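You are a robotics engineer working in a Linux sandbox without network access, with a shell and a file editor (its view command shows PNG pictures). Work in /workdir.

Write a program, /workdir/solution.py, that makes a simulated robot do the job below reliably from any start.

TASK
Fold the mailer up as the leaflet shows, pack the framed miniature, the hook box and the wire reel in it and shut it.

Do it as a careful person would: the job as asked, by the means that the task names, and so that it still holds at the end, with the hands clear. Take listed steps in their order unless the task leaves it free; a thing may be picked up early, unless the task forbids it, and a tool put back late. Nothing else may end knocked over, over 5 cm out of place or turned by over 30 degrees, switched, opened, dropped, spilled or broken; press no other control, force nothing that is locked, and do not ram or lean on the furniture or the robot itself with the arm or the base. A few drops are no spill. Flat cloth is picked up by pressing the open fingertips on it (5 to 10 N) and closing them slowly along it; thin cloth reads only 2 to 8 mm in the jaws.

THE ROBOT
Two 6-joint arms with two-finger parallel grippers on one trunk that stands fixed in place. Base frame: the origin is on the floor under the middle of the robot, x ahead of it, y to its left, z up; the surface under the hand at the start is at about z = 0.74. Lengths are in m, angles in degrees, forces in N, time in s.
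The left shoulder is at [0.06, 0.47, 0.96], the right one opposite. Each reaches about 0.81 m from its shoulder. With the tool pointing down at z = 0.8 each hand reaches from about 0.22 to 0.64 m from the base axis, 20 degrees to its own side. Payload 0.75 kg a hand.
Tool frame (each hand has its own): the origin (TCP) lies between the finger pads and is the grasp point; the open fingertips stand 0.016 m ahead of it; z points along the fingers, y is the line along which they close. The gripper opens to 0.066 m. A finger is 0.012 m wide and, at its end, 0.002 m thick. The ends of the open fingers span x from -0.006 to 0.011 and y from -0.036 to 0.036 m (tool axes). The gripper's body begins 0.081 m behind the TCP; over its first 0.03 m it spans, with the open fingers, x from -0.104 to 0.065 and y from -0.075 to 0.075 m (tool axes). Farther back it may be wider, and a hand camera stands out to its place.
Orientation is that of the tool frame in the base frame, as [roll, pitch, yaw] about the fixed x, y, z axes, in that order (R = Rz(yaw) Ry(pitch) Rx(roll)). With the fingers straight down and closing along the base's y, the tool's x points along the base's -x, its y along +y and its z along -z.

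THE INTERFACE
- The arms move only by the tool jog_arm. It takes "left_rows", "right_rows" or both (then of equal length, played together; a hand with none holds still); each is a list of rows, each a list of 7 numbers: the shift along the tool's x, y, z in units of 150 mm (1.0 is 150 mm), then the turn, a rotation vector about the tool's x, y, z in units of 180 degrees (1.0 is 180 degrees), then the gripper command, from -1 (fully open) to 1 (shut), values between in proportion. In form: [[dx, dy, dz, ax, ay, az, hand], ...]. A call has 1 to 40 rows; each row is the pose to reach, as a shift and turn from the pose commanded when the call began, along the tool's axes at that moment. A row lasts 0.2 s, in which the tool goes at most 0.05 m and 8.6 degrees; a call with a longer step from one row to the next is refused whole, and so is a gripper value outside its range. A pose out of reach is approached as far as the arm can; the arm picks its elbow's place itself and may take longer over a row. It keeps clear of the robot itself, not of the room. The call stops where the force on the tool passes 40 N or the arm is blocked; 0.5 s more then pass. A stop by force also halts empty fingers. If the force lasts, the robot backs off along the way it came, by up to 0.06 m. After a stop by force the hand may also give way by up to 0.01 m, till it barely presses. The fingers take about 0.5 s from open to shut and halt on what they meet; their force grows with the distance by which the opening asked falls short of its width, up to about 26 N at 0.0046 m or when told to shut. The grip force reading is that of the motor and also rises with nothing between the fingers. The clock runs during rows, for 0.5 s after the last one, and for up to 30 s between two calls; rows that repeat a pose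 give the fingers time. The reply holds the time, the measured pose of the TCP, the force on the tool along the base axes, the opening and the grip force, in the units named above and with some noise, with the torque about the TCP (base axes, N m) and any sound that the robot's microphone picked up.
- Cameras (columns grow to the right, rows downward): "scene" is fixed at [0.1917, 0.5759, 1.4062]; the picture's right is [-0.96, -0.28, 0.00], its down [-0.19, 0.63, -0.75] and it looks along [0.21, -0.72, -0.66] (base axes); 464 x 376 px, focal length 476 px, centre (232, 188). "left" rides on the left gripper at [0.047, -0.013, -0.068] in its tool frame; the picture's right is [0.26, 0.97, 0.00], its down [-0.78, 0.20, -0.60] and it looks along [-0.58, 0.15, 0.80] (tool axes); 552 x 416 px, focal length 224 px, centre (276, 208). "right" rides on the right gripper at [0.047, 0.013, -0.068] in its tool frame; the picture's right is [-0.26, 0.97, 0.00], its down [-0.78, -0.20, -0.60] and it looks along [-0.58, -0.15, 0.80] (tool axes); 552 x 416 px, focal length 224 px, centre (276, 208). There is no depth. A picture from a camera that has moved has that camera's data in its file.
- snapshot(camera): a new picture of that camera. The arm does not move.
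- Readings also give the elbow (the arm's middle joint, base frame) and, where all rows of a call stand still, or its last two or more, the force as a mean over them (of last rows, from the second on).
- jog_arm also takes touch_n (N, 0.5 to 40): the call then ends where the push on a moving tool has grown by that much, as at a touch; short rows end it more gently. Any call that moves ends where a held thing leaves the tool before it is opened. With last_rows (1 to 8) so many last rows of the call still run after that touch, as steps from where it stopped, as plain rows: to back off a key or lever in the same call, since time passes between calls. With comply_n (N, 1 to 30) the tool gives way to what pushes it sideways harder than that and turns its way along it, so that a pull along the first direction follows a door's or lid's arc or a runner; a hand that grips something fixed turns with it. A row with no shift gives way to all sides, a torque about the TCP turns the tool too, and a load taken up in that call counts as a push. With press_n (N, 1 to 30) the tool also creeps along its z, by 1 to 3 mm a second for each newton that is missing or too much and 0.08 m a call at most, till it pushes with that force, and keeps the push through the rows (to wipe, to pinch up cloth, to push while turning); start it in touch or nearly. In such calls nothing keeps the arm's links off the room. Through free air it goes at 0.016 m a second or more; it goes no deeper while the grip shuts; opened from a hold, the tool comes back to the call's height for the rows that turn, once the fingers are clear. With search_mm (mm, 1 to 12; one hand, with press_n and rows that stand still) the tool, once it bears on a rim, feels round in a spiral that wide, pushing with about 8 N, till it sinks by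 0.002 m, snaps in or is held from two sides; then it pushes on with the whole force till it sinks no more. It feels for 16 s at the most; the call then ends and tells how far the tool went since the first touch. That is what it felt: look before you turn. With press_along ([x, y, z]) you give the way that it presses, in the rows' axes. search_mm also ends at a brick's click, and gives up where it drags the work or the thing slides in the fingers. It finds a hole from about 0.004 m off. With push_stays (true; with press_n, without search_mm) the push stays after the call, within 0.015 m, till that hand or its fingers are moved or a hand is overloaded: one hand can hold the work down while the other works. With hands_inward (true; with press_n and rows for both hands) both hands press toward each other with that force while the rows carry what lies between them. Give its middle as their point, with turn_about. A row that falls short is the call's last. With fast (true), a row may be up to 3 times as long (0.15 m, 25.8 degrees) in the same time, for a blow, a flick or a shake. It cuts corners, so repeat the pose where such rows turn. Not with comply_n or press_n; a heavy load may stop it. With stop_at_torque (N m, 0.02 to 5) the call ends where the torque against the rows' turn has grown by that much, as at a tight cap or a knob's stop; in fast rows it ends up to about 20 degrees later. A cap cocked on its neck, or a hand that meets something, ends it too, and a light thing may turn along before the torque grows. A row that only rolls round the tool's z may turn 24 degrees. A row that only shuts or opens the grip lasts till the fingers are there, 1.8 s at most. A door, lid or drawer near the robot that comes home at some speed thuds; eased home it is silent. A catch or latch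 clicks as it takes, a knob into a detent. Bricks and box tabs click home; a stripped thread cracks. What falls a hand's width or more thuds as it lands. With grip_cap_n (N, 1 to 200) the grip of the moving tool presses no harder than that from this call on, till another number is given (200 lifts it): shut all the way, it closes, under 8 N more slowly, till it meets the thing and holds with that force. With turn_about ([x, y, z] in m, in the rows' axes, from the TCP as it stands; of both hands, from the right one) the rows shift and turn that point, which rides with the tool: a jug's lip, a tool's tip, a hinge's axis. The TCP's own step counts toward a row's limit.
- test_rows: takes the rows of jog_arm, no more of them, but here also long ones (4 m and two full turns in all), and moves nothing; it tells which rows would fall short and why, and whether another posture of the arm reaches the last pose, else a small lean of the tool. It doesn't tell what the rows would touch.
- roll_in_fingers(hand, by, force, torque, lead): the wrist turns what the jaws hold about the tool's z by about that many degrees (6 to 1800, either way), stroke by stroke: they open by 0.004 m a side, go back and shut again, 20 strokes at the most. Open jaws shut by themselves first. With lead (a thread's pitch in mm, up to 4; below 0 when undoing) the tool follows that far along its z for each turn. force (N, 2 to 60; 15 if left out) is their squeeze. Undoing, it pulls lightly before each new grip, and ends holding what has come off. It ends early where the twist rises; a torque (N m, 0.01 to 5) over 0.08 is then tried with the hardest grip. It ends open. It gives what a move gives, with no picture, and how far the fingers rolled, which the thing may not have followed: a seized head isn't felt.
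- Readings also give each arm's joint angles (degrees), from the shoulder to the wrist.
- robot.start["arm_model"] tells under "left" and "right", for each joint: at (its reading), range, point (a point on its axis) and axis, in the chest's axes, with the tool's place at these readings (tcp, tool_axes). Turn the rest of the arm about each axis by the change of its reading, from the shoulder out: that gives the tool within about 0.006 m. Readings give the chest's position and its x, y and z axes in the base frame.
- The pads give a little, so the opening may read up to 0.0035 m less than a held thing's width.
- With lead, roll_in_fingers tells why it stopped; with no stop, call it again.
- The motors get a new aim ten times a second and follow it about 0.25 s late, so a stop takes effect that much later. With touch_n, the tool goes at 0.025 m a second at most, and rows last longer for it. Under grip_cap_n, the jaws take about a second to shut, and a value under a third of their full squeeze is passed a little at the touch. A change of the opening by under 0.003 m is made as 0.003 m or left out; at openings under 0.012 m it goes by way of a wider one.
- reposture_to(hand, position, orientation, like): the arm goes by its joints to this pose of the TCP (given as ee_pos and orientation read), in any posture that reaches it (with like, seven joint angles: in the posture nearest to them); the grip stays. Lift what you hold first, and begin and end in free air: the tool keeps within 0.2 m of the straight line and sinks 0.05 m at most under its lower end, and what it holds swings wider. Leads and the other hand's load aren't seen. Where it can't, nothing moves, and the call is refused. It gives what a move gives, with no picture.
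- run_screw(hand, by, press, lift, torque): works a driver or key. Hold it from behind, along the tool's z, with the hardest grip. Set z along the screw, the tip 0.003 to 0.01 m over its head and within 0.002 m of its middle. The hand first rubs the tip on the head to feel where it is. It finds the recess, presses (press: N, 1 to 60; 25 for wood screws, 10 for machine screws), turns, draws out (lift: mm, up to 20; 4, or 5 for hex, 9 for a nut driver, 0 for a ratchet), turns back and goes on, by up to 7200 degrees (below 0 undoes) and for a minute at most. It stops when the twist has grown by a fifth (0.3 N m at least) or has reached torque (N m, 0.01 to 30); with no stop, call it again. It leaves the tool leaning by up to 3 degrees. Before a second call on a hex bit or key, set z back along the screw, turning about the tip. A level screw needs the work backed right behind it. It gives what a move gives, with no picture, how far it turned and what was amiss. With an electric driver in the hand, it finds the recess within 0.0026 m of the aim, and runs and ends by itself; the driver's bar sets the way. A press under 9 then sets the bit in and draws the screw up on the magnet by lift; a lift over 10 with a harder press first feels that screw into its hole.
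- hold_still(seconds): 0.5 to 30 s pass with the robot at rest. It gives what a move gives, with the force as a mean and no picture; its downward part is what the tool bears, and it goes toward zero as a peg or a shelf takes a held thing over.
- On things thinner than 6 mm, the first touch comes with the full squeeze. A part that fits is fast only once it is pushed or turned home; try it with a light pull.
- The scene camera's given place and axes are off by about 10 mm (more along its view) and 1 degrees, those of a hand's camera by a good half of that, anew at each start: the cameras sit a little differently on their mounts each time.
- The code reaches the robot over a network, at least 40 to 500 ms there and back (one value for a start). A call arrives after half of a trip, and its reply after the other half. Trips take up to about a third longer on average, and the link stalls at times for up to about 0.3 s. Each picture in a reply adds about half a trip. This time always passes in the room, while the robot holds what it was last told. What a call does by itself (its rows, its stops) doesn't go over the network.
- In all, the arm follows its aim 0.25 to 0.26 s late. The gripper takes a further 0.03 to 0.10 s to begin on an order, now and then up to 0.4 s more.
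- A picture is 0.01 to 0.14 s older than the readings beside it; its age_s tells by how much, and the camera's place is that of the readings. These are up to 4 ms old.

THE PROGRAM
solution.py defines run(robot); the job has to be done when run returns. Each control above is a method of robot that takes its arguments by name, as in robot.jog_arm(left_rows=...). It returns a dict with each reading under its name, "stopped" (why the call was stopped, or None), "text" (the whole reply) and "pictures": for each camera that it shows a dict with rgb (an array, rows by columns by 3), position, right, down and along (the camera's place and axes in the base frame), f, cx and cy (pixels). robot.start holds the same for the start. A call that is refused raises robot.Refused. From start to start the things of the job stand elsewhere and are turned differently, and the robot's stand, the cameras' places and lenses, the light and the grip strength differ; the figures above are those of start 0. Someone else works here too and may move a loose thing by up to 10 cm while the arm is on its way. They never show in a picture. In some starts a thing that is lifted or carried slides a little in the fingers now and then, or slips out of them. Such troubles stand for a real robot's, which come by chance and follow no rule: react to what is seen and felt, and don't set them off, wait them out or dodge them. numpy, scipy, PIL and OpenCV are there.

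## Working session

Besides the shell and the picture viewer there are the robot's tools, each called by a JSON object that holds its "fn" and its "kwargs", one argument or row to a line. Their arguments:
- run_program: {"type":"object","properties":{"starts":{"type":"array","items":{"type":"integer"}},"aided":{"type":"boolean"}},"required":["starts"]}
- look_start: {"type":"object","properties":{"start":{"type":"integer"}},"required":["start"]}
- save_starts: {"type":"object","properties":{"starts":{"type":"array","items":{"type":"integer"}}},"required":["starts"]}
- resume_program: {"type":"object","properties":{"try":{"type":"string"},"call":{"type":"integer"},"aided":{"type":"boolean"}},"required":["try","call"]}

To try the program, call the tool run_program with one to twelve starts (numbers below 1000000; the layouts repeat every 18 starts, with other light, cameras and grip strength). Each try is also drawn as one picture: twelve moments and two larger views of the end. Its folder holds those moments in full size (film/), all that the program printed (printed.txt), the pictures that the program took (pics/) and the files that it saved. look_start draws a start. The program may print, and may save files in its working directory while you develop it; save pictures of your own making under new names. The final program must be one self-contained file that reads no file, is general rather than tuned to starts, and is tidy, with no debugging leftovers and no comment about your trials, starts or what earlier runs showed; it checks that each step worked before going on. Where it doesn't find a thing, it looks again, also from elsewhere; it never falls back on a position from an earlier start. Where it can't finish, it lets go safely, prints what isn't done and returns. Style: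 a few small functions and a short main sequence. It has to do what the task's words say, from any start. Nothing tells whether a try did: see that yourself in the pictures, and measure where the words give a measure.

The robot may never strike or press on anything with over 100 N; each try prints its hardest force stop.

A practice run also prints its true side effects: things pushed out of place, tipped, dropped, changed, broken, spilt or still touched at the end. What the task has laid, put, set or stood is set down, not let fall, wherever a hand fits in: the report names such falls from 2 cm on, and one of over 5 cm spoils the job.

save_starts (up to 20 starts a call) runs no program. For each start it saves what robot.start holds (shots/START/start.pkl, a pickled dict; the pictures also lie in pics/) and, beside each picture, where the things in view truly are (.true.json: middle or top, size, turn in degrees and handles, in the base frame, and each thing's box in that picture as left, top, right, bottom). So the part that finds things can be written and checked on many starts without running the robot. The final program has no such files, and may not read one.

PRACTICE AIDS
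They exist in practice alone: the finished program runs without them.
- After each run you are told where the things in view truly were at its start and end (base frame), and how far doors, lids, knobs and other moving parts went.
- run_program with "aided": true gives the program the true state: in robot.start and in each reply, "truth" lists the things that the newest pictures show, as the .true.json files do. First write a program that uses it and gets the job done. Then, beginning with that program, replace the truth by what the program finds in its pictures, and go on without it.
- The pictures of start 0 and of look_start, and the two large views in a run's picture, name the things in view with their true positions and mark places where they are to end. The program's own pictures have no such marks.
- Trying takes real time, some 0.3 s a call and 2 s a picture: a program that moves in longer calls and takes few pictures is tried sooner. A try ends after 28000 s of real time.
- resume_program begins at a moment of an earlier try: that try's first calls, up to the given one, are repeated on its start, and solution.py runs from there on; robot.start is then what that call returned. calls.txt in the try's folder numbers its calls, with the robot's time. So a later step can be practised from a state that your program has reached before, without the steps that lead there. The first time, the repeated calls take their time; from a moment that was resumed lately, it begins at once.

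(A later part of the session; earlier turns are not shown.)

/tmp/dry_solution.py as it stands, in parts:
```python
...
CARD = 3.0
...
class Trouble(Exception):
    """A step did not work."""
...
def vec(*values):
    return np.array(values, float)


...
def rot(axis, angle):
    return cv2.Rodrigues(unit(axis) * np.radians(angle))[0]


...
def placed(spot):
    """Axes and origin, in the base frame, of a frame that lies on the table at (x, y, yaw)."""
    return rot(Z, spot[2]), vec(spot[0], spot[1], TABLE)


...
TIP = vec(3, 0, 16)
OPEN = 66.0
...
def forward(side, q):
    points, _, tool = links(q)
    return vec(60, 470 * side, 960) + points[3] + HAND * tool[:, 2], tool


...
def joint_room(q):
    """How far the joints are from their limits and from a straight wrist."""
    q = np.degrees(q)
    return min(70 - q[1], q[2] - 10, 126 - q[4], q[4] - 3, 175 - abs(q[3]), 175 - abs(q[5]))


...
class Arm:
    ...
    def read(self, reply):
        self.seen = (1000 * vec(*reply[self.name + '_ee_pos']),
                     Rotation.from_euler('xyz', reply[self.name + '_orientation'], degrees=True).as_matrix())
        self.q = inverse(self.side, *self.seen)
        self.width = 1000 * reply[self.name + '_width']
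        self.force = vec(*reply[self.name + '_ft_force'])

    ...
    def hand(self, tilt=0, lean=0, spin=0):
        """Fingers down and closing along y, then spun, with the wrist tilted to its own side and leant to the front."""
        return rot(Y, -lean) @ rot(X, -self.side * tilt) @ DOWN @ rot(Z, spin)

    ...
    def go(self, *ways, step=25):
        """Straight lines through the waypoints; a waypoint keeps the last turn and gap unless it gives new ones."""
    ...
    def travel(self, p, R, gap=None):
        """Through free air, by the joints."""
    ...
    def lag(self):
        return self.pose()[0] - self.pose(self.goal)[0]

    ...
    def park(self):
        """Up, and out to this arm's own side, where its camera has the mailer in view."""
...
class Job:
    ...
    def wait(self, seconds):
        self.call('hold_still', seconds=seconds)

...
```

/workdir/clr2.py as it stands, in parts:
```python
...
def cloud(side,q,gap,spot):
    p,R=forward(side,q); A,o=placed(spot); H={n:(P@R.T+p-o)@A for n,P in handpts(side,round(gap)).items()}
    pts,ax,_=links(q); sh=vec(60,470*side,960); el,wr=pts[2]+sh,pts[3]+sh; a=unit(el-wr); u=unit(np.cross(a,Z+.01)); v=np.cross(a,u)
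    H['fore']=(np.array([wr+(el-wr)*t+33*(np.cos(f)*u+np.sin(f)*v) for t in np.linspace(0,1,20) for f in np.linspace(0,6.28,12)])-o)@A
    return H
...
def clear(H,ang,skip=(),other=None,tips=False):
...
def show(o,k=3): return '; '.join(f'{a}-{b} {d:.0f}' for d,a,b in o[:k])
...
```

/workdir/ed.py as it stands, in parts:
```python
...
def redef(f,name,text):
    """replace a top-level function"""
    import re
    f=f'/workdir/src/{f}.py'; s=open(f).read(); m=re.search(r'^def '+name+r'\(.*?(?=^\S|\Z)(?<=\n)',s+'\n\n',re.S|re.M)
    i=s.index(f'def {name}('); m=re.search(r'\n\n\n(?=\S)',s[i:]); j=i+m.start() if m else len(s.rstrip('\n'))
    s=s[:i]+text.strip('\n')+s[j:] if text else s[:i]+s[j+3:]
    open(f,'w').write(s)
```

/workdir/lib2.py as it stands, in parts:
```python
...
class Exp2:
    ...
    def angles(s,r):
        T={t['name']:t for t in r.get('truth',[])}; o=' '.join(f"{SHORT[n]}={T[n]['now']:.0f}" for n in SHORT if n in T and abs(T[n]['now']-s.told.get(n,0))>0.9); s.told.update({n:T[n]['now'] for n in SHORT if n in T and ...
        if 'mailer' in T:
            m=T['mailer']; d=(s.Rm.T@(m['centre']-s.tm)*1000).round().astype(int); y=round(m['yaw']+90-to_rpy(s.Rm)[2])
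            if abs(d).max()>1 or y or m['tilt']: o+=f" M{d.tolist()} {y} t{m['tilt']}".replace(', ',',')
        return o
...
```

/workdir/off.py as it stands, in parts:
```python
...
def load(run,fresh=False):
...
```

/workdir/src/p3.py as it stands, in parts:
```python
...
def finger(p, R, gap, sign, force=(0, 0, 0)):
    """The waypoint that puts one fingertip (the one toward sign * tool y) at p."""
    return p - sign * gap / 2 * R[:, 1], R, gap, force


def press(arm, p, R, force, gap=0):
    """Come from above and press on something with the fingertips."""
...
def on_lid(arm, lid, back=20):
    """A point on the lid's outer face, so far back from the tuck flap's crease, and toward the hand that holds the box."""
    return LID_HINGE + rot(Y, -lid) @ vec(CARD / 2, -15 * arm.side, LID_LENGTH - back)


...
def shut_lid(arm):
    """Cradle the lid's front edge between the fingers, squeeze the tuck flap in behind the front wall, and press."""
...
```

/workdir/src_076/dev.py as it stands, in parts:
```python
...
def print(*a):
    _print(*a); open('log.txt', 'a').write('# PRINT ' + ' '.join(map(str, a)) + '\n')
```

```bash
cd /workdir && export OMP_NUM_THREADS=1 && cat > v/ed76.py <<'E'
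from ed import *
redef('p3', 'shut_lid', '''def shut_lid(arm):
    """Cradle the lid's front edge between the fingers, squeeze the tuck flap in behind the front wall, and press."""
    s, start = arm.side, np.clip(arm.job.angles['lid'] + 5, 42, 56)

    def push(lid, lean, gap=OPEN, force=(0, 0, 0)):
        return finger(on_lid(arm, lid), arm.hand(14, lean, 90 * s), gap, s, force)

    def cradle(lid, tuck, force=0):
        across = on_lid(arm, lid) - on_lid(arm, lid, 0) - rot(Y, -lid) @ (rot(Y, -tuck) @ vec(CARD / 2, 0, 38) - X * CARD / 2)
        return push(lid, np.degrees(np.arctan2(across[2], across[0])), np.linalg.norm(across), force * X)

    p, R, gap, _ = cradle(start, 45)
    arm.travel(p + 60 * Z, R, gap)
    arm.go((p,), step=8)
    arm.go(*[cradle(start, tuck) for tuck in (65, 80, 95, 110)], step=3)
    for force in 1.1, 2.2, 3.3:
        arm.go(cradle(start, 122, force), step=3)
        arm.go(*[cradle(lid, 122 - max(0, lid - 60), force) for lid in np.linspace(start, 68, 4)[1:]], step=5)
        if arm.lag()[2] < 11:
            break
    else:
        arm.go(cradle(start, 122), cradle(start, 45), step=8)
        raise Trouble('the tuck flap does not go in behind the front wall')
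    arm.go(push(70, 35, 55), push(74, 10), push(80, -10), push(90, -14), push(92, -14, force=-3 * Z), step=5)
    arm.job.wait(12)
    arm.go(push(85, -14), push(70, -14), step=4)
    arm.park()
''')
E
PYTHONPATH=. python3 v/ed76.py && python3 dry.py 0 2 8 10 12 && python3 clr2.py 0 close_lid && cat > v/h4.py <<'E'
src=open('/workdir/clr2.py').read().split("if __name__")[0]; exec(src)
T=pickle.load(open('/tmp/fk/trace0.pkl','rb')); k=next(i for i,t in enumerate(T) if 'hold_wall_top' in t[3])
for t in [t for t in T[k:] if t[0]==1]:
    H=cloud(1,t[1],t[2],t[4]); p,R=forward(1,t[1]); print(t[3][-18:],((p+R@TIP-placed(t[4])[1])).round(),round(joint_room(t[1])),show(clear(H,t[5],tips=True),2))
E
python3 v/h4.py | awk 'NR%3==1'; ./build.sh src/dev.py; rm -rf src_079; cp -r src src_079
```

```text
0 clock 1682
2 clock 1685
8 clock 1680
10 clock 1688
12 clock 1682
('close_lid/tip_lid', -1) cam-tuck 0; f+-tuck 0; f--tuck 0; rail-tuck 0; motor-tuck 9
('close_lid/shut_lid', -1) f+-front 3
('close_lid/hold_lid', -1) f--lid 3; f--tuck 4; f+-lid 6; f+-tuck 7
('close_lid/let_go/draw_back', -1) f--lid 3; f--tuck 4; f+-lid 6; f+-tuck 7
_lid/hold_wall_top [-59. 198. 168.] 42 f--tuck 130; rail-tuck 132
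_lid/hold_wall_top [-70. 191. 151.] 44 tip--left outer wall 121; tip--left wall top 122
_lid/hold_wall_top [-76. 182. 139.] 47 tip+-left outer wall 107; tip--left outer wall 108
_lid/hold_wall_top [-74. 171. 132.] 49 tip+-left outer wall 95; tip+-left wall top 95
_lid/hold_wall_top [-65. 162. 128.] 52 tip+-left wall top 85; tip+-left outer wall 85
_lid/hold_wall_top [-46. 156. 124.] 50 tip+-left wall top 77; tip+-left outer wall 77
_lid/hold_wall_top [-21. 154. 120.] 41 tip+-left wall top 72; tip+-left outer wall 72
_lid/hold_wall_top [ -2. 157. 116.] 25 tip+-left wall top 72; tip+-left outer wall 72
_lid/hold_wall_top [  0. 118.  94.] 22 tip+-left wall top 28; tip--left wall top 28
_lid/hold_wall_top [ 0. 98. 83.] 21 tip+-left wall top 11; tip--left wall top 11
_lid/hold_wall_top [ 0. 98. 71.] 20 tip+-left wall top 0; tip--left wall top 0
_lid/hold_wall_top [ 0. 98. 71.] 20 tip+-left wall top 0; tip--left wall top 0
d/let_go/draw_back [ 0. 98. 71.] 20 tip+-left wall top 0; tip--left wall top 0
d/let_go/draw_back [ 0. 98. 71.] 20 tip+-left wall top 0; tip--left wall top 0
d/let_go/draw_back [  0. 111.  76.] 20 tip+-left outer wall 10; tip--left outer wall 10
d/let_go/draw_back [  0. 150.  90.] 20 tip+-left outer wall 52; tip--left outer wall 52
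d/let_go/draw_back [  0. 163.  95.] 20 cam-table 62; tip+-left outer wall 66
se_lid/let_go/park [  0. 163. 122.] 25 tip+-left wall top 80; tip--left wall top 80
se_lid/let_go/park [-10. 161. 131.] 35 tip+-left wall top 82; tip+-left outer wall 83
se_lid/let_go/park [-38. 160. 133.] 50 tip+-left wall top 79; tip+-left outer wall 79
se_lid/let_go/park [-58. 165. 134.] 53 tip+-left wall top 83; tip+-left outer wall 83
se_lid/let_go/park [-71. 172. 136.] 50 tip+-left outer wall 93; tip+-left wall top 94
se_lid/let_go/park [-75. 182. 141.] 48 tip+-left outer wall 110; tip+-left wall top 110
se_lid/let_go/park [-72. 190. 149.] 45 tip--left outer wall 120; tip--left wall top 121
se_lid/let_go/park [-63. 197. 163.] 43 tip--left wall top 129; tip--lid 129
se_lid/let_go/park [-56. 200. 174.] 41 tip--lid 138; tip--left wall top 138
```

{"fn": "run_program", "kwargs": {
  "starts": [162,167,178,189,193,242,244,245,246,248,254,255],
  "aided": true
}}

```text
start 162: the program ran to its end; ended at 1525 s after 773 calls; force stops 0; side effects: none; picture: runs/079_start162/film.png
truly, at the start (base frame, m): mailer middle [0.347, -0.091, 0.741], turned -91.0 degrees; framed miniature middle [0.506, 0.205, 0.748], turned 32.0 degrees; mailer inside top [0.351, -0.091, 0.743], turned -91.0 degrees; hook box middle [0.554, -0.313, 0.748], turned -148.0 degrees; wire reel middle [0.465, -0.297, 0.748], turned 95.0 degrees; mailer right wall top middle [0.343, -0.261, 0.741], turned to 0.0 degrees (shut 90.0, open 0.0); mailer right outer wall middle [0.343, -0.226, 0.741], turned to -0.0 degrees (shut 90.0, open 0.0); mailer right inner wall middle [0.342, -0.295, 0.741], turned to 0.0 degrees (shut 90.0, open 0.0); mailer right front ear middle [0.26, -0.213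, 0.741], turned to -0.0 degrees (shut 90.0, open 0.0); mailer left front ear middle [0.265, 0.035, 0.741], turned to -0.0 degrees (shut 90.0, open 0.0); mailer right back ear middle [0.428, -0.216, 0.741], turned to 0.0 degrees (shut 90.0, open 0.0); mailer left outer wall middle [0.35, 0.044, 0.741], turned to -0.0 degrees (shut 90.0, open 0.0); mailer left wall top middle [0.35, 0.079, 0.741], turned to 0.0 degrees (shut 90.0, open 0.0); mailer left inner wall middle [0.351, 0.113, 0.741], turned to 0.0 degrees (shut 90.0, open 0.0); mailer front wall middle [0.261, -0.089, 0.741], turned to 0.0 degrees (shut 90.0, open 0.0); mailer left back ear middle [0.433, 0.031, 0.741], turned to 0.0 degrees (shut 90.0, open 0.0)
truly, at the end (base frame, m): mailer middle [0.373, -0.014, 0.742], turned -89.0 degrees; framed miniature middle [0.377, 0.022, 0.751], turned -178.0 degrees; mailer inside top [0.377, -0.014, 0.743], turned -89.0 degrees; hook box middle [0.405, -0.047, 0.751], turned -90.0 degrees; wire reel middle [0.356, -0.054, 0.751], turned 95.0 degrees; mailer left wall top middle [0.372, 0.086, 0.804], turned to 94.9 degrees (shut 90.0, open 0.0); mailer right wall top middle [0.375, -0.114, 0.805], turned to 82.0 degrees (shut 90.0, open 0.0); mailer left outer wall middle [0.372, 0.089, 0.773], turned to 89.6 degrees (shut 90.0, open 0.0); mailer right outer wall middle [0.375, -0.118, 0.773], turned to 89.6 degrees (shut 90.0, open 0.0); mailer left inner wall middle [0.372, 0.082, 0.773], turned to 84.7 degrees (shut 90.0, open 0.0); mailer right inner wall middle [0.375, -0.111, 0.774], turned to 97.3 degrees (shut 90.0, open 0.0); mailer right lid wing middle [0.376, -0.104, 0.779], turned to 95.8 degrees (shut 90.0, open 0.0); mailer left lid wing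 middle [0.373, 0.063, 0.785], turned to 130.3 degrees (shut 90.0, open 0.0); mailer lid middle [0.374, -0.014, 0.802], turned to 91.5 degrees (shut 90.0, open 0.0); mailer front wall middle [0.319, -0.015, 0.773], turned to 89.4 degrees (shut 90.0, open 0.0); mailer tuck flap middle [0.322, -0.015, 0.772], turned to 88.1 degrees (shut 90.0, open 0.0)
truly, parts that move: mailer right wall top turns from 90 (shut) to 0 (open) degrees: 0 at the start, 0 to 98 on the way, 82 at the end; mailer right outer wall turns from 90 (shut) to 0 (open) degrees: -0 at the start, -0.1 to 90.4 on the way, 89.6 at the end; mailer right inner wall turns from 90 (shut) to 0 (open) degrees: 0 at the start, 0 to 111.1 on the way, 97.3 at the end; mailer right front ear turns from 90 (shut) to 0 (open) degrees: -0 at the start, -15.8 to 152.6 on the way, 89.5 at the end; mailer left front ear turns from 90 (shut) to 0 (open) degrees: -0 at the start, -15.8 to 152.4 on the way, 89.5 at the end; mailer right back ear turns from 90 (shut) to 0 (open) degrees: 0 at the start, 0 to 153.2 on the way, 89.5 at the end; mailer left outer wall turns from 90 (shut) to 0 (open) degrees: -0 at the start, -0 to 90.4 on the way, 89.6 at the end; mailer left wall top turns from 90 (shut) to 0 (open) degrees: 0 at the start, 0 to 95.3 on the way, 94.9 at the end

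start 167: the program ran to its end; ended at 1456 s after 765 calls; force stops 0; side effects: none; picture: runs/079_start167/film.png
truly, at the start (base frame, m): mailer middle [0.289, -0.073, 0.741], turned -79.0 degrees; framed miniature middle [0.417, 0.254, 0.748], turned -23.0 degrees; mailer inside top [0.293, -0.072, 0.743], turned -79.0 degrees; hook box middle [0.593, -0.318, 0.748], turned -97.0 degrees; wire reel middle [0.441, -0.28, 0.748], turned 117.0 degrees; mailer left outer wall middle [0.263, 0.059, 0.741], turned to -0.0 degrees (shut 90.0, open 0.0); mailer left wall top middle [0.256, 0.093, 0.741], turned to 0.0 degrees (shut 90.0, open 0.0); mailer left back ear middle [0.347, 0.065, 0.741], turned to 0.0 degrees (shut 90.0, open 0.0); mailer left inner wall middle [0.249, 0.127, 0.741], turned to 0.0 degrees (shut 90.0, open 0.0); mailer left front ear middle [0.182, 0.031, 0.741], turned to -0.0 degrees (shut 90.0, open 0.0); mailer back wall middle [0.373, -0.056, 0.741], turned to -0.0 degrees (shut 90.0, open 0.0); mailer left lid wing middle [0.433, 0.073, 0.741], turned to 0.0 degrees (shut 90.0, open 0.0); mailer front wall middle [0.206, -0.09, 0.741], turned to 0.0 degrees (shut 90.0, open 0.0); mailer right inner wall middle [0.33, -0.273, 0.741], turned to 0.0 degrees (shut 90.0, open 0.0); mailer right wall top middle [0.323, -0.24, 0.741], turned to 0.0 degrees (shut 90.0, open 0.0); mailer lid middle [0.456, -0.04, 0.741], turned to -0.0 degrees (shut 90.0, open 0.0)
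truly, at the end (base frame, m): mailer middle [0.365, -0.017, 0.741], turned -90.0 degrees; framed miniature middle [0.367, 0.018, 0.751], turned -179.0 degrees; mailer inside top [0.369, -0.017, 0.743], turned -90.0 degrees; hook box middle [0.398, -0.055, 0.751], turned -90.0 degrees; wire reel middle [0.352, -0.059, 0.751], turned 116.0 degrees; mailer left wall top middle [0.366, 0.084, 0.805], turned to 79.5 degrees (shut 90.0, open 0.0); mailer right wall top middle [0.365, -0.117, 0.805], turned to 78.3 degrees (shut 90.0, open 0.0); mailer left outer wall middle [0.366, 0.087, 0.773], turned to 89.7 degrees (shut 90.0, open 0.0); mailer right outer wall middle [0.365, -0.12, 0.773], turned to 89.7 degrees (shut 90.0, open 0.0); mailer left inner wall middle [0.366, 0.08, 0.775], turned to 99.7 degrees (shut 90.0, open 0.0); mailer left lid wing middle [0.367, 0.074, 0.779], turned to 94.6 degrees (shut 90.0, open 0.0); mailer right inner wall middle [0.365, -0.113, 0.775], turned to 101.0 degrees (shut 90.0, open 0.0); mailer right lid wing middle [0.366, -0.107, 0.779], turned to 94.9 degrees (shut 90.0, open 0.0); mailer right back ear middle [0.395, -0.117, 0.771], turned to 89.5 degrees (shut 90.0, open 0.0); mailer lid middle [0.366, -0.017, 0.802], turned to 91.5 degrees (shut 90.0, open 0.0); mailer front wall middle [0.311, -0.016, 0.773], turned to 89.3 degrees (shut 90.0, open 0.0)
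truly, parts that move: mailer left outer wall turns from 90 (shut) to 0 (open) degrees: -0 at the start, -0.1 to 91.5 on the way, 89.7 at the end; mailer left wall top turns from 90 (shut) to 0 (open) degrees: 0 at the start, 0 to 85.9 on the way, 79.5 at the end; mailer left back ear turns from 90 (shut) to 0 (open) degrees: 0 at the start, 0 to 156.4 on the way, 89.5 at the end; mailer left inner wall turns from 90 (shut) to 0 (open) degrees: 0 at the start, 0 to 111.1 on the way, 99.7 at the end; mailer left front ear turns from 90 (shut) to 0 (open) degrees: -0 at the start, -18.1 to 149.6 on the way, 90 at the end; mailer back wall turns from 90 (shut) to 0 (open) degrees: -0 at the start, -0 to 92.5 on the way, 91.1 at the end; mailer left lid wing turns from 90 (shut) to 0 (open) degrees: 0 at the start, -0.6 to 161 on the way, 94.6 at the end; mailer front wall turns from 90 (shut) to 0 (open) degrees: 0 at the start, 0 to 143 on the way, 89.3 at the end

start 178: the program ran to its end; ended at 1902 s after 841 calls; force stops 0; side effects: none; picture: runs/079_start178/film.png
truly, at the start (base frame, m): mailer middle [0.339, -0.097, 0.741], turned -80.0 degrees; framed miniature middle [0.595, 0.259, 0.748], turned -6.0 degrees; mailer inside top [0.343, -0.096, 0.743], turned -80.0 degrees; hook box middle [0.519, -0.293, 0.748], turned 111.0 degrees; wire reel middle [0.62, -0.37, 0.748], turned -152.0 degrees; mailer right wall top middle [0.369, -0.264, 0.741], turned to 0.0 degrees (shut 90.0, open 0.0); mailer right outer wall middle [0.363, -0.23, 0.741], turned to -0.0 degrees (shut 90.0, open 0.0); mailer right front ear middle [0.278, -0.234, 0.741], turned to -0.0 degrees (shut 90.0, open 0.0); mailer right inner wall middle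 [0.375, -0.298, 0.741], turned to 0.0 degrees (shut 90.0, open 0.0); mailer left outer wall middle [0.315, 0.036, 0.741], turned to -0.0 degrees (shut 90.0, open 0.0); mailer left front ear middle [0.235, 0.01, 0.741], turned to -0.0 degrees (shut 90.0, open 0.0); mailer left wall top middle [0.309, 0.07, 0.741], turned to 0.0 degrees (shut 90.0, open 0.0); mailer left inner wall middle [0.303, 0.104, 0.741], turned to 0.0 degrees (shut 90.0, open 0.0); mailer right back ear middle [0.444, -0.204, 0.741], turned to 0.0 degrees (shut 90.0, open 0.0); mailer left back ear middle [0.4, 0.04, 0.741], turned to 0.0 degrees (shut 90.0, open 0.0); mailer front wall middle [0.255, -0.112, 0.741], turned to -0.0 degrees (shut 90.0, open 0.0)
truly, at the end (base frame, m): mailer middle [0.363, -0.012, 0.741], turned -90.0 degrees; framed miniature middle [0.37, 0.024, 0.751], turned -1.0 degrees; mailer inside top [0.367, -0.012, 0.743], turned -90.0 degrees; hook box middle [0.393, -0.047, 0.751], turned -90.0 degrees; wire reel middle [0.35, -0.052, 0.751], turned -150.0 degrees; mailer left wall top middle [0.363, 0.088, 0.805], turned to 86.9 degrees (shut 90.0, open 0.0); mailer right wall top middle [0.363, -0.113, 0.805], turned to 82.1 degrees (shut 90.0, open 0.0); mailer left outer wall middle [0.363, 0.091, 0.773], turned to 89.6 degrees (shut 90.0, open 0.0); mailer right outer wall middle [0.363, -0.116, 0.773], turned to 89.6 degrees (shut 90.0, open 0.0); mailer left inner wall middle [0.363, 0.084, 0.774], turned to 92.4 degrees (shut 90.0, open 0.0); mailer left lid wing middle [0.364, 0.076, 0.779], turned to 98.4 degrees (shut 90.0, open 0.0); mailer right inner wall middle [0.363, -0.109, 0.774], turned to 97.2 degrees (shut 90.0, open 0.0); mailer right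 lid wing middle [0.364, -0.101, 0.779], turned to 98.2 degrees (shut 90.0, open 0.0); mailer right back ear middle [0.393, -0.113, 0.771], turned to 89.5 degrees (shut 90.0, open 0.0); mailer lid middle [0.363, -0.012, 0.802], turned to 91.5 degrees (shut 90.0, open 0.0); mailer front wall middle [0.309, -0.012, 0.773], turned to 89.4 degrees (shut 90.0, open 0.0)
truly, parts that move: mailer right wall top turns from 90 (shut) to 0 (open) degrees: 0 at the start, -0.2 to 99.3 on the way, 82.1 at the end; mailer right outer wall turns from 90 (shut) to 0 (open) degrees: -0 at the start, -0.1 to 90.4 on the way, 89.6 at the end; mailer right front ear turns from 90 (shut) to 0 (open) degrees: -0 at the start, -14.2 to 150.5 on the way, 89.5 at the end; mailer right inner wall turns from 90 (shut) to 0 (open) degrees: 0 at the start, -0.2 to 100.4 on the way, 97.2 at the end; mailer left outer wall turns from 90 (shut) to 0 (open) degrees: -0 at the start, -0 to 90.6 on the way, 89.6 at the end; mailer left front ear turns from 90 (shut) to 0 (open) degrees: -0 at the start, -14.2 to 155 on the way, 89.7 at the end; mailer left wall top turns from 90 (shut) to 0 (open) degrees: 0 at the start, -0.1 to 93.5 on the way, 86.9 at the end; mailer left inner wall turns from 90 (shut) to 0 (open) degrees: 0 at the start, -0.4 to 104 on the way, 92.4 at the end
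5 TROUBLE the right front ear panel is not bent far enough

start 189: the program ran to its end; ended at 876 s after 415 calls; force stops 0; side effects: none; picture: runs/079_start189/film.png
truly, at the start (base frame, m): mailer middle [0.323, -0.084, 0.741], turned -87.0 degrees; framed miniature middle [0.41, 0.23, 0.748], turned 173.0 degrees; mailer inside top [0.327, -0.084, 0.743], turned -87.0 degrees; hook box middle [0.586, -0.311, 0.748], turned 39.0 degrees; wire reel middle [0.5, -0.297, 0.748], turned -111.0 degrees; mailer left outer wall middle [0.315, 0.051, 0.741], turned to -0.0 degrees (shut 90.0, open 0.0); mailer left front ear middle [0.232, 0.035, 0.741], turned to -0.0 degrees (shut 90.0, open 0.0); mailer left wall top middle [0.313, 0.086, 0.741], turned to 0.0 degrees (shut 90.0, open 0.0); mailer left inner wall middle [0.311, 0.12, 0.741], turned to 0.0 degrees (shut 90.0, open 0.0); mailer left back ear middle [0.4, 0.045, 0.741], turned to 0.0 degrees (shut 90.0, open 0.0); mailer right wall top middle [0.334, -0.254, 0.741], turned to 0.0 degrees (shut 90.0, open 0.0); mailer right outer wall middle [0.332, -0.219, 0.741], turned to -0.0 degrees (shut 90.0, open 0.0); mailer front wall middle [0.238, -0.089, 0.741], turned to 0.0 degrees (shut 90.0, open 0.0); mailer right inner wall middle [0.336, -0.288, 0.741], turned to 0.0 degrees (shut 90.0, open 0.0); mailer right back ear middle [0.415, -0.203, 0.741], turned to 0.0 degrees (shut 90.0, open 0.0); mailer right front ear middle [0.247, -0.213, 0.741], turned to -0.0 degrees (shut 90.0, open 0.0)
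truly, at the end (base frame, m): mailer middle [0.373, -0.071, 0.741], turned -91.0 degrees; framed miniature middle [0.41, 0.23, 0.748], turned 173.0 degrees; mailer inside top [0.377, -0.071, 0.743], turned -91.0 degrees; hook box middle [0.586, -0.311, 0.748], turned 39.0 degrees; wire reel middle [0.5, -0.297, 0.748], turned -111.0 degrees; mailer left inner wall middle [0.376, 0.133, 0.742], turned to -0.1 degrees (shut 90.0, open 0.0); mailer right inner wall middle [0.369, -0.275, 0.742], turned to -0.0 degrees (shut 90.0, open 0.0); mailer left wall top middle [0.375, 0.099, 0.742], turned to -0.0 degrees (shut 90.0, open 0.0); mailer right wall top middle [0.37, -0.241, 0.742], turned to -0.0 degrees (shut 90.0, open 0.0); mailer left front ear middle [0.291, 0.054, 0.742], turned to 0.3 degrees (shut 90.0, open 0.0); mailer left outer wall middle [0.375, 0.064, 0.742], turned to 0.1 degrees (shut 90.0, open 0.0); mailer right outer wall middle [0.37, -0.206, 0.742], turned to 0.0 degrees (shut 90.0, open 0.0); mailer right front ear middle [0.286, -0.193, 0.742], turned to -0.0 degrees (shut 90.0, open 0.0); mailer right back ear middle [0.429, -0.172, 0.78], turned to 89.4 degrees (shut 90.0, open 0.0); mailer left back ear middle [0.433, 0.027, 0.78], turned to 91.5 degrees (shut 90.0, open 0.0); mailer right lid wing middle [0.507, -0.188, 0.823], turned to -0.0 degrees (shut 90.0, open 0.0)
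truly, parts that move: mailer left outer wall turns from 90 (shut) to 0 (open) degrees: -0 at the start, -0 to 0.6 on the way, 0.1 at the end; mailer left front ear turns from 90 (shut) to 0 (open) degrees: -0 at the start, -0 to 0.4 on the way, 0.3 at the end; mailer left wall top turns from 90 (shut) to 0 (open) degrees: 0 at the start, 0 to 0 on the way, -0 at the end; mailer left inner wall turns from 90 (shut) to 0 (open) degrees: 0 at the start, -0.1 to 0 on the way, -0.1 at the end; mailer left back ear turns from 90 (shut) to 0 (open) degrees: 0 at the start, 0 to 156.2 on the way, 91.5 at the end; mailer right wall top turns from 90 (shut) to 0 (open) degrees: 0 at the start, 0 to 0 on the way, -0 at the end; mailer right outer wall turns from 90 (shut) to 0 (open) degrees: -0 at the start, -0 to 0.5 on the way, 0 at the end; mailer front wall turns from 90 (shut) to 0 (open) degrees: 0 at the start, 0 to 0.5 on the way, 0.5 at the end
the right arm does not reach
3 TROUBLE the right arm does not reach
the right arm does not reach
4 TROUBLE the front panel is not bent far enough
4 TROUBLE the front panel is not bent far enough
4 TROUBLE the front panel is not bent far enough

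start 193: the program ran to its end; ended at 1606 s after 772 calls; force stops 0; side effects: none; picture: runs/079_start193/film.png
truly, at the start (base frame, m): mailer middle [0.373, -0.07, 0.741], turned -112.0 degrees; framed miniature middle [0.577, 0.225, 0.748], turned 132.0 degrees; mailer inside top [0.377, -0.071, 0.743], turned -112.0 degrees; hook box middle [0.41, -0.302, 0.748], turned 94.0 degrees; wire reel middle [0.27, -0.367, 0.748], turned -136.0 degrees; mailer right back ear middle [0.404, -0.216, 0.741], turned to 0.0 degrees (shut 90.0, open 0.0); mailer right wall top middle [0.308, -0.227, 0.741], turned to 0.0 degrees (shut 90.0, open 0.0); mailer right inner wall middle [0.295, -0.259, 0.741], turned to 0.0 degrees (shut 90.0, open 0.0); mailer right outer wall middle [0.322, -0.195, 0.741], turned to -0.0 degrees (shut 90.0, open 0.0); mailer right lid wing middle [0.486, -0.241, 0.741], turned to 0.0 degrees (shut 90.0, open 0.0); mailer right front ear middle [0.248, -0.152, 0.741], turned to -0.0 degrees (shut 90.0, open 0.0); mailer front wall middle [0.294, -0.038, 0.741], turned to 0.0 degrees (shut 90.0, open 0.0); mailer left front ear middle [0.342, 0.076, 0.741], turned to -0.0 degrees (shut 90.0, open 0.0); mailer back wall middle [0.452, -0.103, 0.741], turned to -0.0 degrees (shut 90.0, open 0.0); mailer lid middle [0.53, -0.134, 0.741], turned to -0.0 degrees (shut 90.0, open 0.0); mailer left outer wall middle [0.424, 0.055, 0.741], turned to -0.0 degrees (shut 90.0, open 0.0)
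truly, at the end (base frame, m): mailer middle [0.362, -0.017, 0.741], turned -91.0 degrees; framed miniature middle [0.367, 0.018, 0.751], turned -179.0 degrees; mailer inside top [0.366, -0.017, 0.743], turned -91.0 degrees; hook box middle [0.395, -0.052, 0.751], turned 89.0 degrees; wire reel middle [0.347, -0.056, 0.751], turned -74.0 degrees; mailer right wall top middle [0.361, -0.117, 0.805], turned to 81.1 degrees (shut 90.0, open 0.0); mailer left wall top middle [0.363, 0.083, 0.805], turned to 78.2 degrees (shut 90.0, open 0.0); mailer right outer wall middle [0.361, -0.12, 0.773], turned to 89.6 degrees (shut 90.0, open 0.0); mailer left outer wall middle [0.363, 0.087, 0.773], turned to 89.7 degrees (shut 90.0, open 0.0); mailer right inner wall middle [0.361, -0.113, 0.775], turned to 98.2 degrees (shut 90.0, open 0.0); mailer left inner wall middle [0.363, 0.08, 0.775], turned to 101.0 degrees (shut 90.0, open 0.0); mailer right lid wing middle [0.362, -0.106, 0.779], turned to 95.9 degrees (shut 90.0, open 0.0); mailer left lid wing middle [0.364, 0.073, 0.779], turned to 94.8 degrees (shut 90.0, open 0.0); mailer right back ear middle [0.39, -0.117, 0.771], turned to 89.5 degrees (shut 90.0, open 0.0); mailer lid middle [0.362, -0.017, 0.802], turned to 91.5 degrees (shut 90.0, open 0.0); mailer front wall middle [0.308, -0.016, 0.773], turned to 89.3 degrees (shut 90.0, open 0.0)
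truly, parts that move: mailer right back ear turns from 90 (shut) to 0 (open) degrees: 0 at the start, 0 to 152.7 on the way, 89.5 at the end; mailer right wall top turns from 90 (shut) to 0 (open) degrees: 0 at the start, -0.1 to 90.1 on the way, 81.1 at the end; mailer right inner wall turns from 90 (shut) to 0 (open) degrees: 0 at the start, 0 to 111.9 on the way, 98.2 at the end; mailer right outer wall turns from 90 (shut) to 0 (open) degrees: -0 at the start, -0.1 to 90.5 on the way, 89.6 at the end; mailer right lid wing turns from 90 (shut) to 0 (open) degrees: 0 at the start, 0 to 163.2 on the way, 95.9 at the end; mailer right front ear turns from 90 (shut) to 0 (open) degrees: -0 at the start, -11.8 to 157.8 on the way, 89.5 at the end; mailer front wall turns from 90 (shut) to 0 (open) degrees: 0 at the start, 0 to 140.6 on the way, 89.3 at the end; mailer left front ear turns from 90 (shut) to 0 (open) degrees: -0 at the start, -11.8 to 155.9 on the way, 89.7 at the end

start 242: the program ran to its end; ended at 1515 s after 759 calls; force stops 0; side effects: none; picture: runs/079_start242/film.png
truly, at the start (base frame, m): mailer middle [0.345, -0.097, 0.741], turned -72.0 degrees; framed miniature middle [0.51, 0.212, 0.748], turned -38.0 degrees; mailer inside top [0.349, -0.096, 0.743], turned -72.0 degrees; hook box middle [0.369, -0.446, 0.748], turned 32.0 degrees; wire reel middle [0.526, -0.281, 0.748], turned 23.0 degrees; mailer left outer wall middle [0.303, 0.031, 0.741], turned to -0.0 degrees (shut 90.0, open 0.0); mailer left wall top middle [0.292, 0.065, 0.741], turned to 0.0 degrees (shut 90.0, open 0.0); mailer left front ear middle [0.227, -0.005, 0.741], turned to -0.0 degrees (shut 90.0, open 0.0); mailer left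 inner wall middle [0.282, 0.097, 0.741], turned to 0.0 degrees (shut 90.0, open 0.0); mailer left back ear middle [0.387, 0.047, 0.741], turned to 0.0 degrees (shut 90.0, open 0.0); mailer front wall middle [0.264, -0.123, 0.741], turned to 0.0 degrees (shut 90.0, open 0.0); mailer right inner wall middle [0.409, -0.291, 0.741], turned to 0.0 degrees (shut 90.0, open 0.0); mailer back wall middle [0.427, -0.07, 0.741], turned to -0.0 degrees (shut 90.0, open 0.0); mailer right wall top middle [0.398, -0.258, 0.741], turned to 0.0 degrees (shut 90.0, open 0.0); mailer left lid wing middle [0.471, 0.066, 0.741], turned to 0.0 degrees (shut 90.0, open 0.0); mailer right outer wall middle [0.388, -0.225, 0.741], turned to -0.0 degrees (shut 90.0, open 0.0)
truly, at the end (base frame, m): mailer middle [0.38, -0.022, 0.741], turned -89.0 degrees; framed miniature middle [0.379, 0.015, 0.751], turned -180.0 degrees; mailer inside top [0.384, -0.022, 0.743], turned -89.0 degrees; hook box middle [0.413, -0.059, 0.751], turned 91.0 degrees; wire reel middle [0.368, -0.063, 0.751], turned 43.0 degrees; mailer left wall top middle [0.379, 0.079, 0.805], turned to 80.6 degrees (shut 90.0, open 0.0); mailer right wall top middle [0.38, -0.122, 0.805], turned to 82.1 degrees (shut 90.0, open 0.0); mailer left outer wall middle [0.379, 0.082, 0.773], turned to 89.6 degrees (shut 90.0, open 0.0); mailer right outer wall middle [0.381, -0.125, 0.773], turned to 89.6 degrees (shut 90.0, open 0.0); mailer left inner wall middle [0.379, 0.075, 0.775], turned to 98.7 degrees (shut 90.0, open 0.0); mailer right inner wall middle [0.38, -0.118, 0.774], turned to 97.2 degrees (shut 90.0, open 0.0); mailer left lid wing middle [0.38, 0.067, 0.779], turned to 99.1 degrees (shut 90.0, open 0.0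); mailer right lid wing middle [0.382, -0.112, 0.779], turned to 95.1 degrees (shut 90.0, open 0.0); mailer right back ear middle [0.41, -0.121, 0.771], turned to 89.5 degrees (shut 90.0, open 0.0); mailer lid middle [0.38, -0.022, 0.802], turned to 91.5 degrees (shut 90.0, open 0.0); mailer front wall middle [0.325, -0.022, 0.773], turned to 89.3 degrees (shut 90.0, open 0.0)
truly, parts that move: mailer left outer wall turns from 90 (shut) to 0 (open) degrees: -0 at the start, -0.1 to 91.5 on the way, 89.6 at the end; mailer left wall top turns from 90 (shut) to 0 (open) degrees: 0 at the start, -0.1 to 88.1 on the way, 80.6 at the end; mailer left front ear turns from 90 (shut) to 0 (open) degrees: -0 at the start, -18.4 to 152.4 on the way, 89.5 at the end; mailer left inner wall turns from 90 (shut) to 0 (open) degrees: 0 at the start, -0.2 to 111 on the way, 98.7 at the end; mailer left back ear turns from 90 (shut) to 0 (open) degrees: 0 at the start, 0 to 157.3 on the way, 89.5 at the end; mailer front wall turns from 90 (shut) to 0 (open) degrees: 0 at the start, 0 to 143.2 on the way, 89.3 at the end; mailer right inner wall turns from 90 (shut) to 0 (open) degrees: 0 at the start, 0 to 110.3 on the way, 97.2 at the end; mailer back wall turns from 90 (shut) to 0 (open) degrees: -0 at the start, -0 to 92.4 on the way, 91.1 at the end

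start 244: the program ran to its end; ended at 1626 s after 760 calls; force stops 0; side effects: none; picture: runs/079_start244/film.png
truly, at the start (base frame, m): mailer middle [0.311, -0.074, 0.741], turned -112.0 degrees; framed miniature middle [0.548, 0.225, 0.748], turned -102.0 degrees; mailer inside top [0.315, -0.076, 0.743], turned -112.0 degrees; hook box middle [0.452, -0.336, 0.748], turned -164.0 degrees; wire reel middle [0.354, -0.363, 0.748], turned -69.0 degrees; mailer right lid wing middle [0.426, -0.244, 0.741], turned to 0.0 degrees (shut 90.0, open 0.0); mailer right back ear middle [0.343, -0.22, 0.741], turned to 0.0 degrees (shut 90.0, open 0.0); mailer left front ear middle [0.279, 0.072, 0.741], turned to -0.0 degrees (shut 90.0, open 0.0); mailer right inner wall middle [0.236, -0.264, 0.741], turned to 0.0 degrees (shut 90.0, open 0.0); mailer front wall middle [0.232, -0.043, 0.741], turned to -0.0 degrees (shut 90.0, open 0.0); mailer left outer wall middle [0.361, 0.051, 0.741], turned to -0.0 degrees (shut 90.0, open 0.0); mailer right wall top middle [0.248, -0.232, 0.741], turned to 0.0 degrees (shut 90.0, open 0.0); mailer left wall top middle [0.374, 0.083, 0.741], turned to 0.0 degrees (shut 90.0, open 0.0); mailer right outer wall middle [0.261, -0.2, 0.741], turned to -0.0 degrees (shut 90.0, open 0.0); mailer left inner wall middle [0.387, 0.115, 0.741], turned to 0.0 degrees (shut 90.0, open 0.0); mailer left back ear middle [0.435, 0.01, 0.741], turned to 0.0 degrees (shut 90.0, open 0.0)
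truly, at the end (base frame, m): mailer middle [0.366, -0.012, 0.741], turned -89.0 degrees; framed miniature middle [0.372, 0.023, 0.751], turned 0.0 degrees; mailer inside top [0.37, -0.012, 0.743], turned -89.0 degrees; hook box middle [0.399, -0.046, 0.751], turned -90.0 degrees; wire reel middle [0.35, -0.046, 0.751], turned -70.0 degrees; mailer right wall top middle [0.367, -0.112, 0.805], turned to 85.2 degrees (shut 90.0, open 0.0); mailer left wall top middle [0.365, 0.088, 0.805], turned to 81.8 degrees (shut 90.0, open 0.0); mailer right outer wall middle [0.367, -0.116, 0.773], turned to 89.6 degrees (shut 90.0, open 0.0); mailer left outer wall middle [0.365, 0.091, 0.773], turned to 89.6 degrees (shut 90.0, open 0.0); mailer right inner wall middle [0.367, -0.108, 0.774], turned to 94.1 degrees (shut 90.0, open 0.0); mailer right lid wing middle [0.368, -0.101, 0.779], turned to 98.5 degrees (shut 90.0, open 0.0); mailer left inner wall middle [0.365, 0.084, 0.775], turned to 97.5 degrees (shut 90.0, open 0.0); mailer left lid wing middle [0.366, 0.076, 0.779], turned to 99.4 degrees (shut 90.0, open 0.0); mailer lid middle [0.366, -0.012, 0.802], turned to 91.5 degrees (shut 90.0, open 0.0); mailer front wall middle [0.312, -0.013, 0.773], turned to 89.4 degrees (shut 90.0, open 0.0); mailer tuck flap middle [0.315, -0.013, 0.772], turned to 88.1 degrees (shut 90.0, open 0.0)
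truly, parts that move: mailer right lid wing turns from 90 (shut) to 0 (open) degrees: 0 at the start, 0 to 167.1 on the way, 98.5 at the end; mailer right back ear turns from 90 (shut) to 0 (open) degrees: 0 at the start, 0 to 157.1 on the way, 89.5 at the end; mailer left front ear turns from 90 (shut) to 0 (open) degrees: -0 at the start, -17.1 to 152.4 on the way, 89.5 at the end; mailer right inner wall turns from 90 (shut) to 0 (open) degrees: 0 at the start, -0.1 to 108.1 on the way, 94.1 at the end; mailer front wall turns from 90 (shut) to 0 (open) degrees: -0 at the start, -0 to 142.7 on the way, 89.4 at the end; mailer left outer wall turns from 90 (shut) to 0 (open) degrees: -0 at the start, -0.1 to 91.2 on the way, 89.6 at the end; mailer right wall top turns from 90 (shut) to 0 (open) degrees: 0 at the start, -0.1 to 88.2 on the way, 85.2 at the end; mailer left wall top turns from 90 (shut) to 0 (open) degrees: 0 at the start, 0 to 89.5 on the way, 81.8 at the end

start 245: the program ran to its end; ended at 1525 s after 772 calls; force stops 0; side effects: none; picture: runs/079_start245/film.png
truly, at the start (base frame, m): mailer middle [0.376, 0.04, 0.741], turned -100.0 degrees; framed miniature middle [0.559, 0.278, 0.748], turned -90.0 degrees; mailer inside top [0.38, 0.039, 0.743], turned -100.0 degrees; hook box middle [0.418, -0.303, 0.748], turned 45.0 degrees; wire reel middle [0.321, -0.324, 0.748], turned -10.0 degrees; mailer left front ear middle [0.315, 0.176, 0.741], turned to -0.0 degrees (shut 90.0, open 0.0); mailer left outer wall middle [0.4, 0.173, 0.741], turned to -0.0 degrees (shut 90.0, open 0.0); mailer front wall middle [0.292, 0.055, 0.741], turned to 0.0 degrees (shut 90.0, open 0.0); mailer left wall top middle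 [0.406, 0.207, 0.741], turned to 0.0 degrees (shut 90.0, open 0.0); mailer left inner wall middle [0.412, 0.241, 0.741], turned to 0.0 degrees (shut 90.0, open 0.0); mailer left back ear middle [0.481, 0.147, 0.741], turned to 0.0 degrees (shut 90.0, open 0.0); mailer right inner wall middle [0.341, -0.161, 0.741], turned to 0.0 degrees (shut 90.0, open 0.0); mailer back wall middle [0.461, 0.025, 0.741], turned to -0.0 degrees (shut 90.0, open 0.0); mailer right wall top middle [0.347, -0.127, 0.741], turned to 0.0 degrees (shut 90.0, open 0.0); mailer right outer wall middle [0.353, -0.093, 0.741], turned to -0.0 degrees (shut 90.0, open 0.0); mailer right front ear middle [0.272, -0.067, 0.741], turned to -0.0 degrees (shut 90.0, open 0.0)
truly, at the end (base frame, m): mailer middle [0.365, -0.017, 0.741], turned -90.0 degrees; framed miniature middle [0.366, 0.017, 0.751], turned -179.0 degrees; mailer inside top [0.369, -0.017, 0.743], turned -90.0 degrees; hook box middle [0.395, -0.054, 0.751], turned 90.0 degrees; wire reel middle [0.347, -0.056, 0.751], turned -6.0 degrees; mailer left wall top middle [0.365, 0.083, 0.805], turned to 79.4 degrees (shut 90.0, open 0.0); mailer right wall top middle [0.365, -0.117, 0.805], turned to 84.1 degrees (shut 90.0, open 0.0); mailer left outer wall middle [0.365, 0.087, 0.773], turned to 89.7 degrees (shut 90.0, open 0.0); mailer right outer wall middle [0.365, -0.12, 0.773], turned to 89.6 degrees (shut 90.0, open 0.0); mailer left inner wall middle [0.365, 0.08, 0.775], turned to 99.8 degrees (shut 90.0, open 0.0); mailer right inner wall middle [0.365, -0.113, 0.774], turned to 95.2 degrees (shut 90.0, open 0.0); mailer left lid wing middle [0.366, 0.073, 0.779], turned to 96.0 degrees (shut 90.0, open 0.0); mailer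 right lid wing middle [0.366, -0.107, 0.779], turned to 95.7 degrees (shut 90.0, open 0.0); mailer right back ear middle [0.394, -0.117, 0.771], turned to 89.5 degrees (shut 90.0, open 0.0); mailer lid middle [0.365, -0.017, 0.802], turned to 91.5 degrees (shut 90.0, open 0.0); mailer front wall middle [0.31, -0.017, 0.773], turned to 89.3 degrees (shut 90.0, open 0.0)
truly, parts that move: mailer left front ear turns from 90 (shut) to 0 (open) degrees: -0 at the start, -11.9 to 153.5 on the way, 89.5 at the end; mailer left outer wall turns from 90 (shut) to 0 (open) degrees: -0 at the start, -0.1 to 91.3 on the way, 89.7 at the end; mailer front wall turns from 90 (shut) to 0 (open) degrees: 0 at the start, 0 to 140.7 on the way, 89.3 at the end; mailer left wall top turns from 90 (shut) to 0 (open) degrees: 0 at the start, 0 to 89 on the way, 79.4 at the end; mailer left inner wall turns from 90 (shut) to 0 (open) degrees: 0 at the start, 0 to 111.7 on the way, 99.8 at the end; mailer left back ear turns from 90 (shut) to 0 (open) degrees: 0 at the start, 0 to 155.8 on the way, 89.5 at the end; mailer right inner wall turns from 90 (shut) to 0 (open) degrees: 0 at the start, 0 to 99.4 on the way, 95.2 at the end; mailer back wall turns from 90 (shut) to 0 (open) degrees: -0 at the start, -0 to 92.5 on the way, 91.1 at the end

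start 246: the program ran to its end; ended at 1739 s after 753 calls; force stops 0; side effects: none; picture: runs/079_start246/film.png
truly, at the start (base frame, m): mailer middle [0.364, 0.034, 0.741], turned -95.0 degrees; framed miniature middle [0.494, 0.285, 0.748], turned -132.0 degrees; mailer inside top [0.368, 0.033, 0.743], turned -95.0 degrees; hook box middle [0.426, -0.427, 0.748], turned 130.0 degrees; wire reel middle [0.395, -0.274, 0.748], turned -78.0 degrees; mailer right inner wall middle [0.345, -0.17, 0.741], turned to 0.0 degrees (shut 90.0, open 0.0); mailer right wall top middle [0.348, -0.135, 0.741], turned to 0.0 degrees (shut 90.0, open 0.0); mailer front wall middle [0.279, 0.042, 0.741], turned to 0.0 degrees (shut 90.0, open 0.0); mailer right back ear middle [0.436, -0.097, 0.741], turned to 0.0 degrees (shut 90.0, open 0.0); mailer right outer wall middle [0.351, -0.101, 0.741], turned to -0.0 degrees (shut 90.0, open 0.0); mailer left front ear middle [0.292, 0.165, 0.741], turned to -0.0 degrees (shut 90.0, open 0.0); mailer right lid wing middle [0.522, -0.097, 0.741], turned to 0.0 degrees (shut 90.0, open 0.0); mailer right front ear middle [0.268, -0.082, 0.741], turned to -0.0 degrees (shut 90.0, open 0.0); mailer left outer wall middle [0.376, 0.168, 0.741], turned to -0.0 degrees (shut 90.0, open 0.0); mailer back wall middle [0.449, 0.026, 0.741], turned to -0.0 degrees (shut 90.0, open 0.0); mailer left wall top middle [0.38, 0.203, 0.741], turned to 0.0 degrees (shut 90.0, open 0.0)
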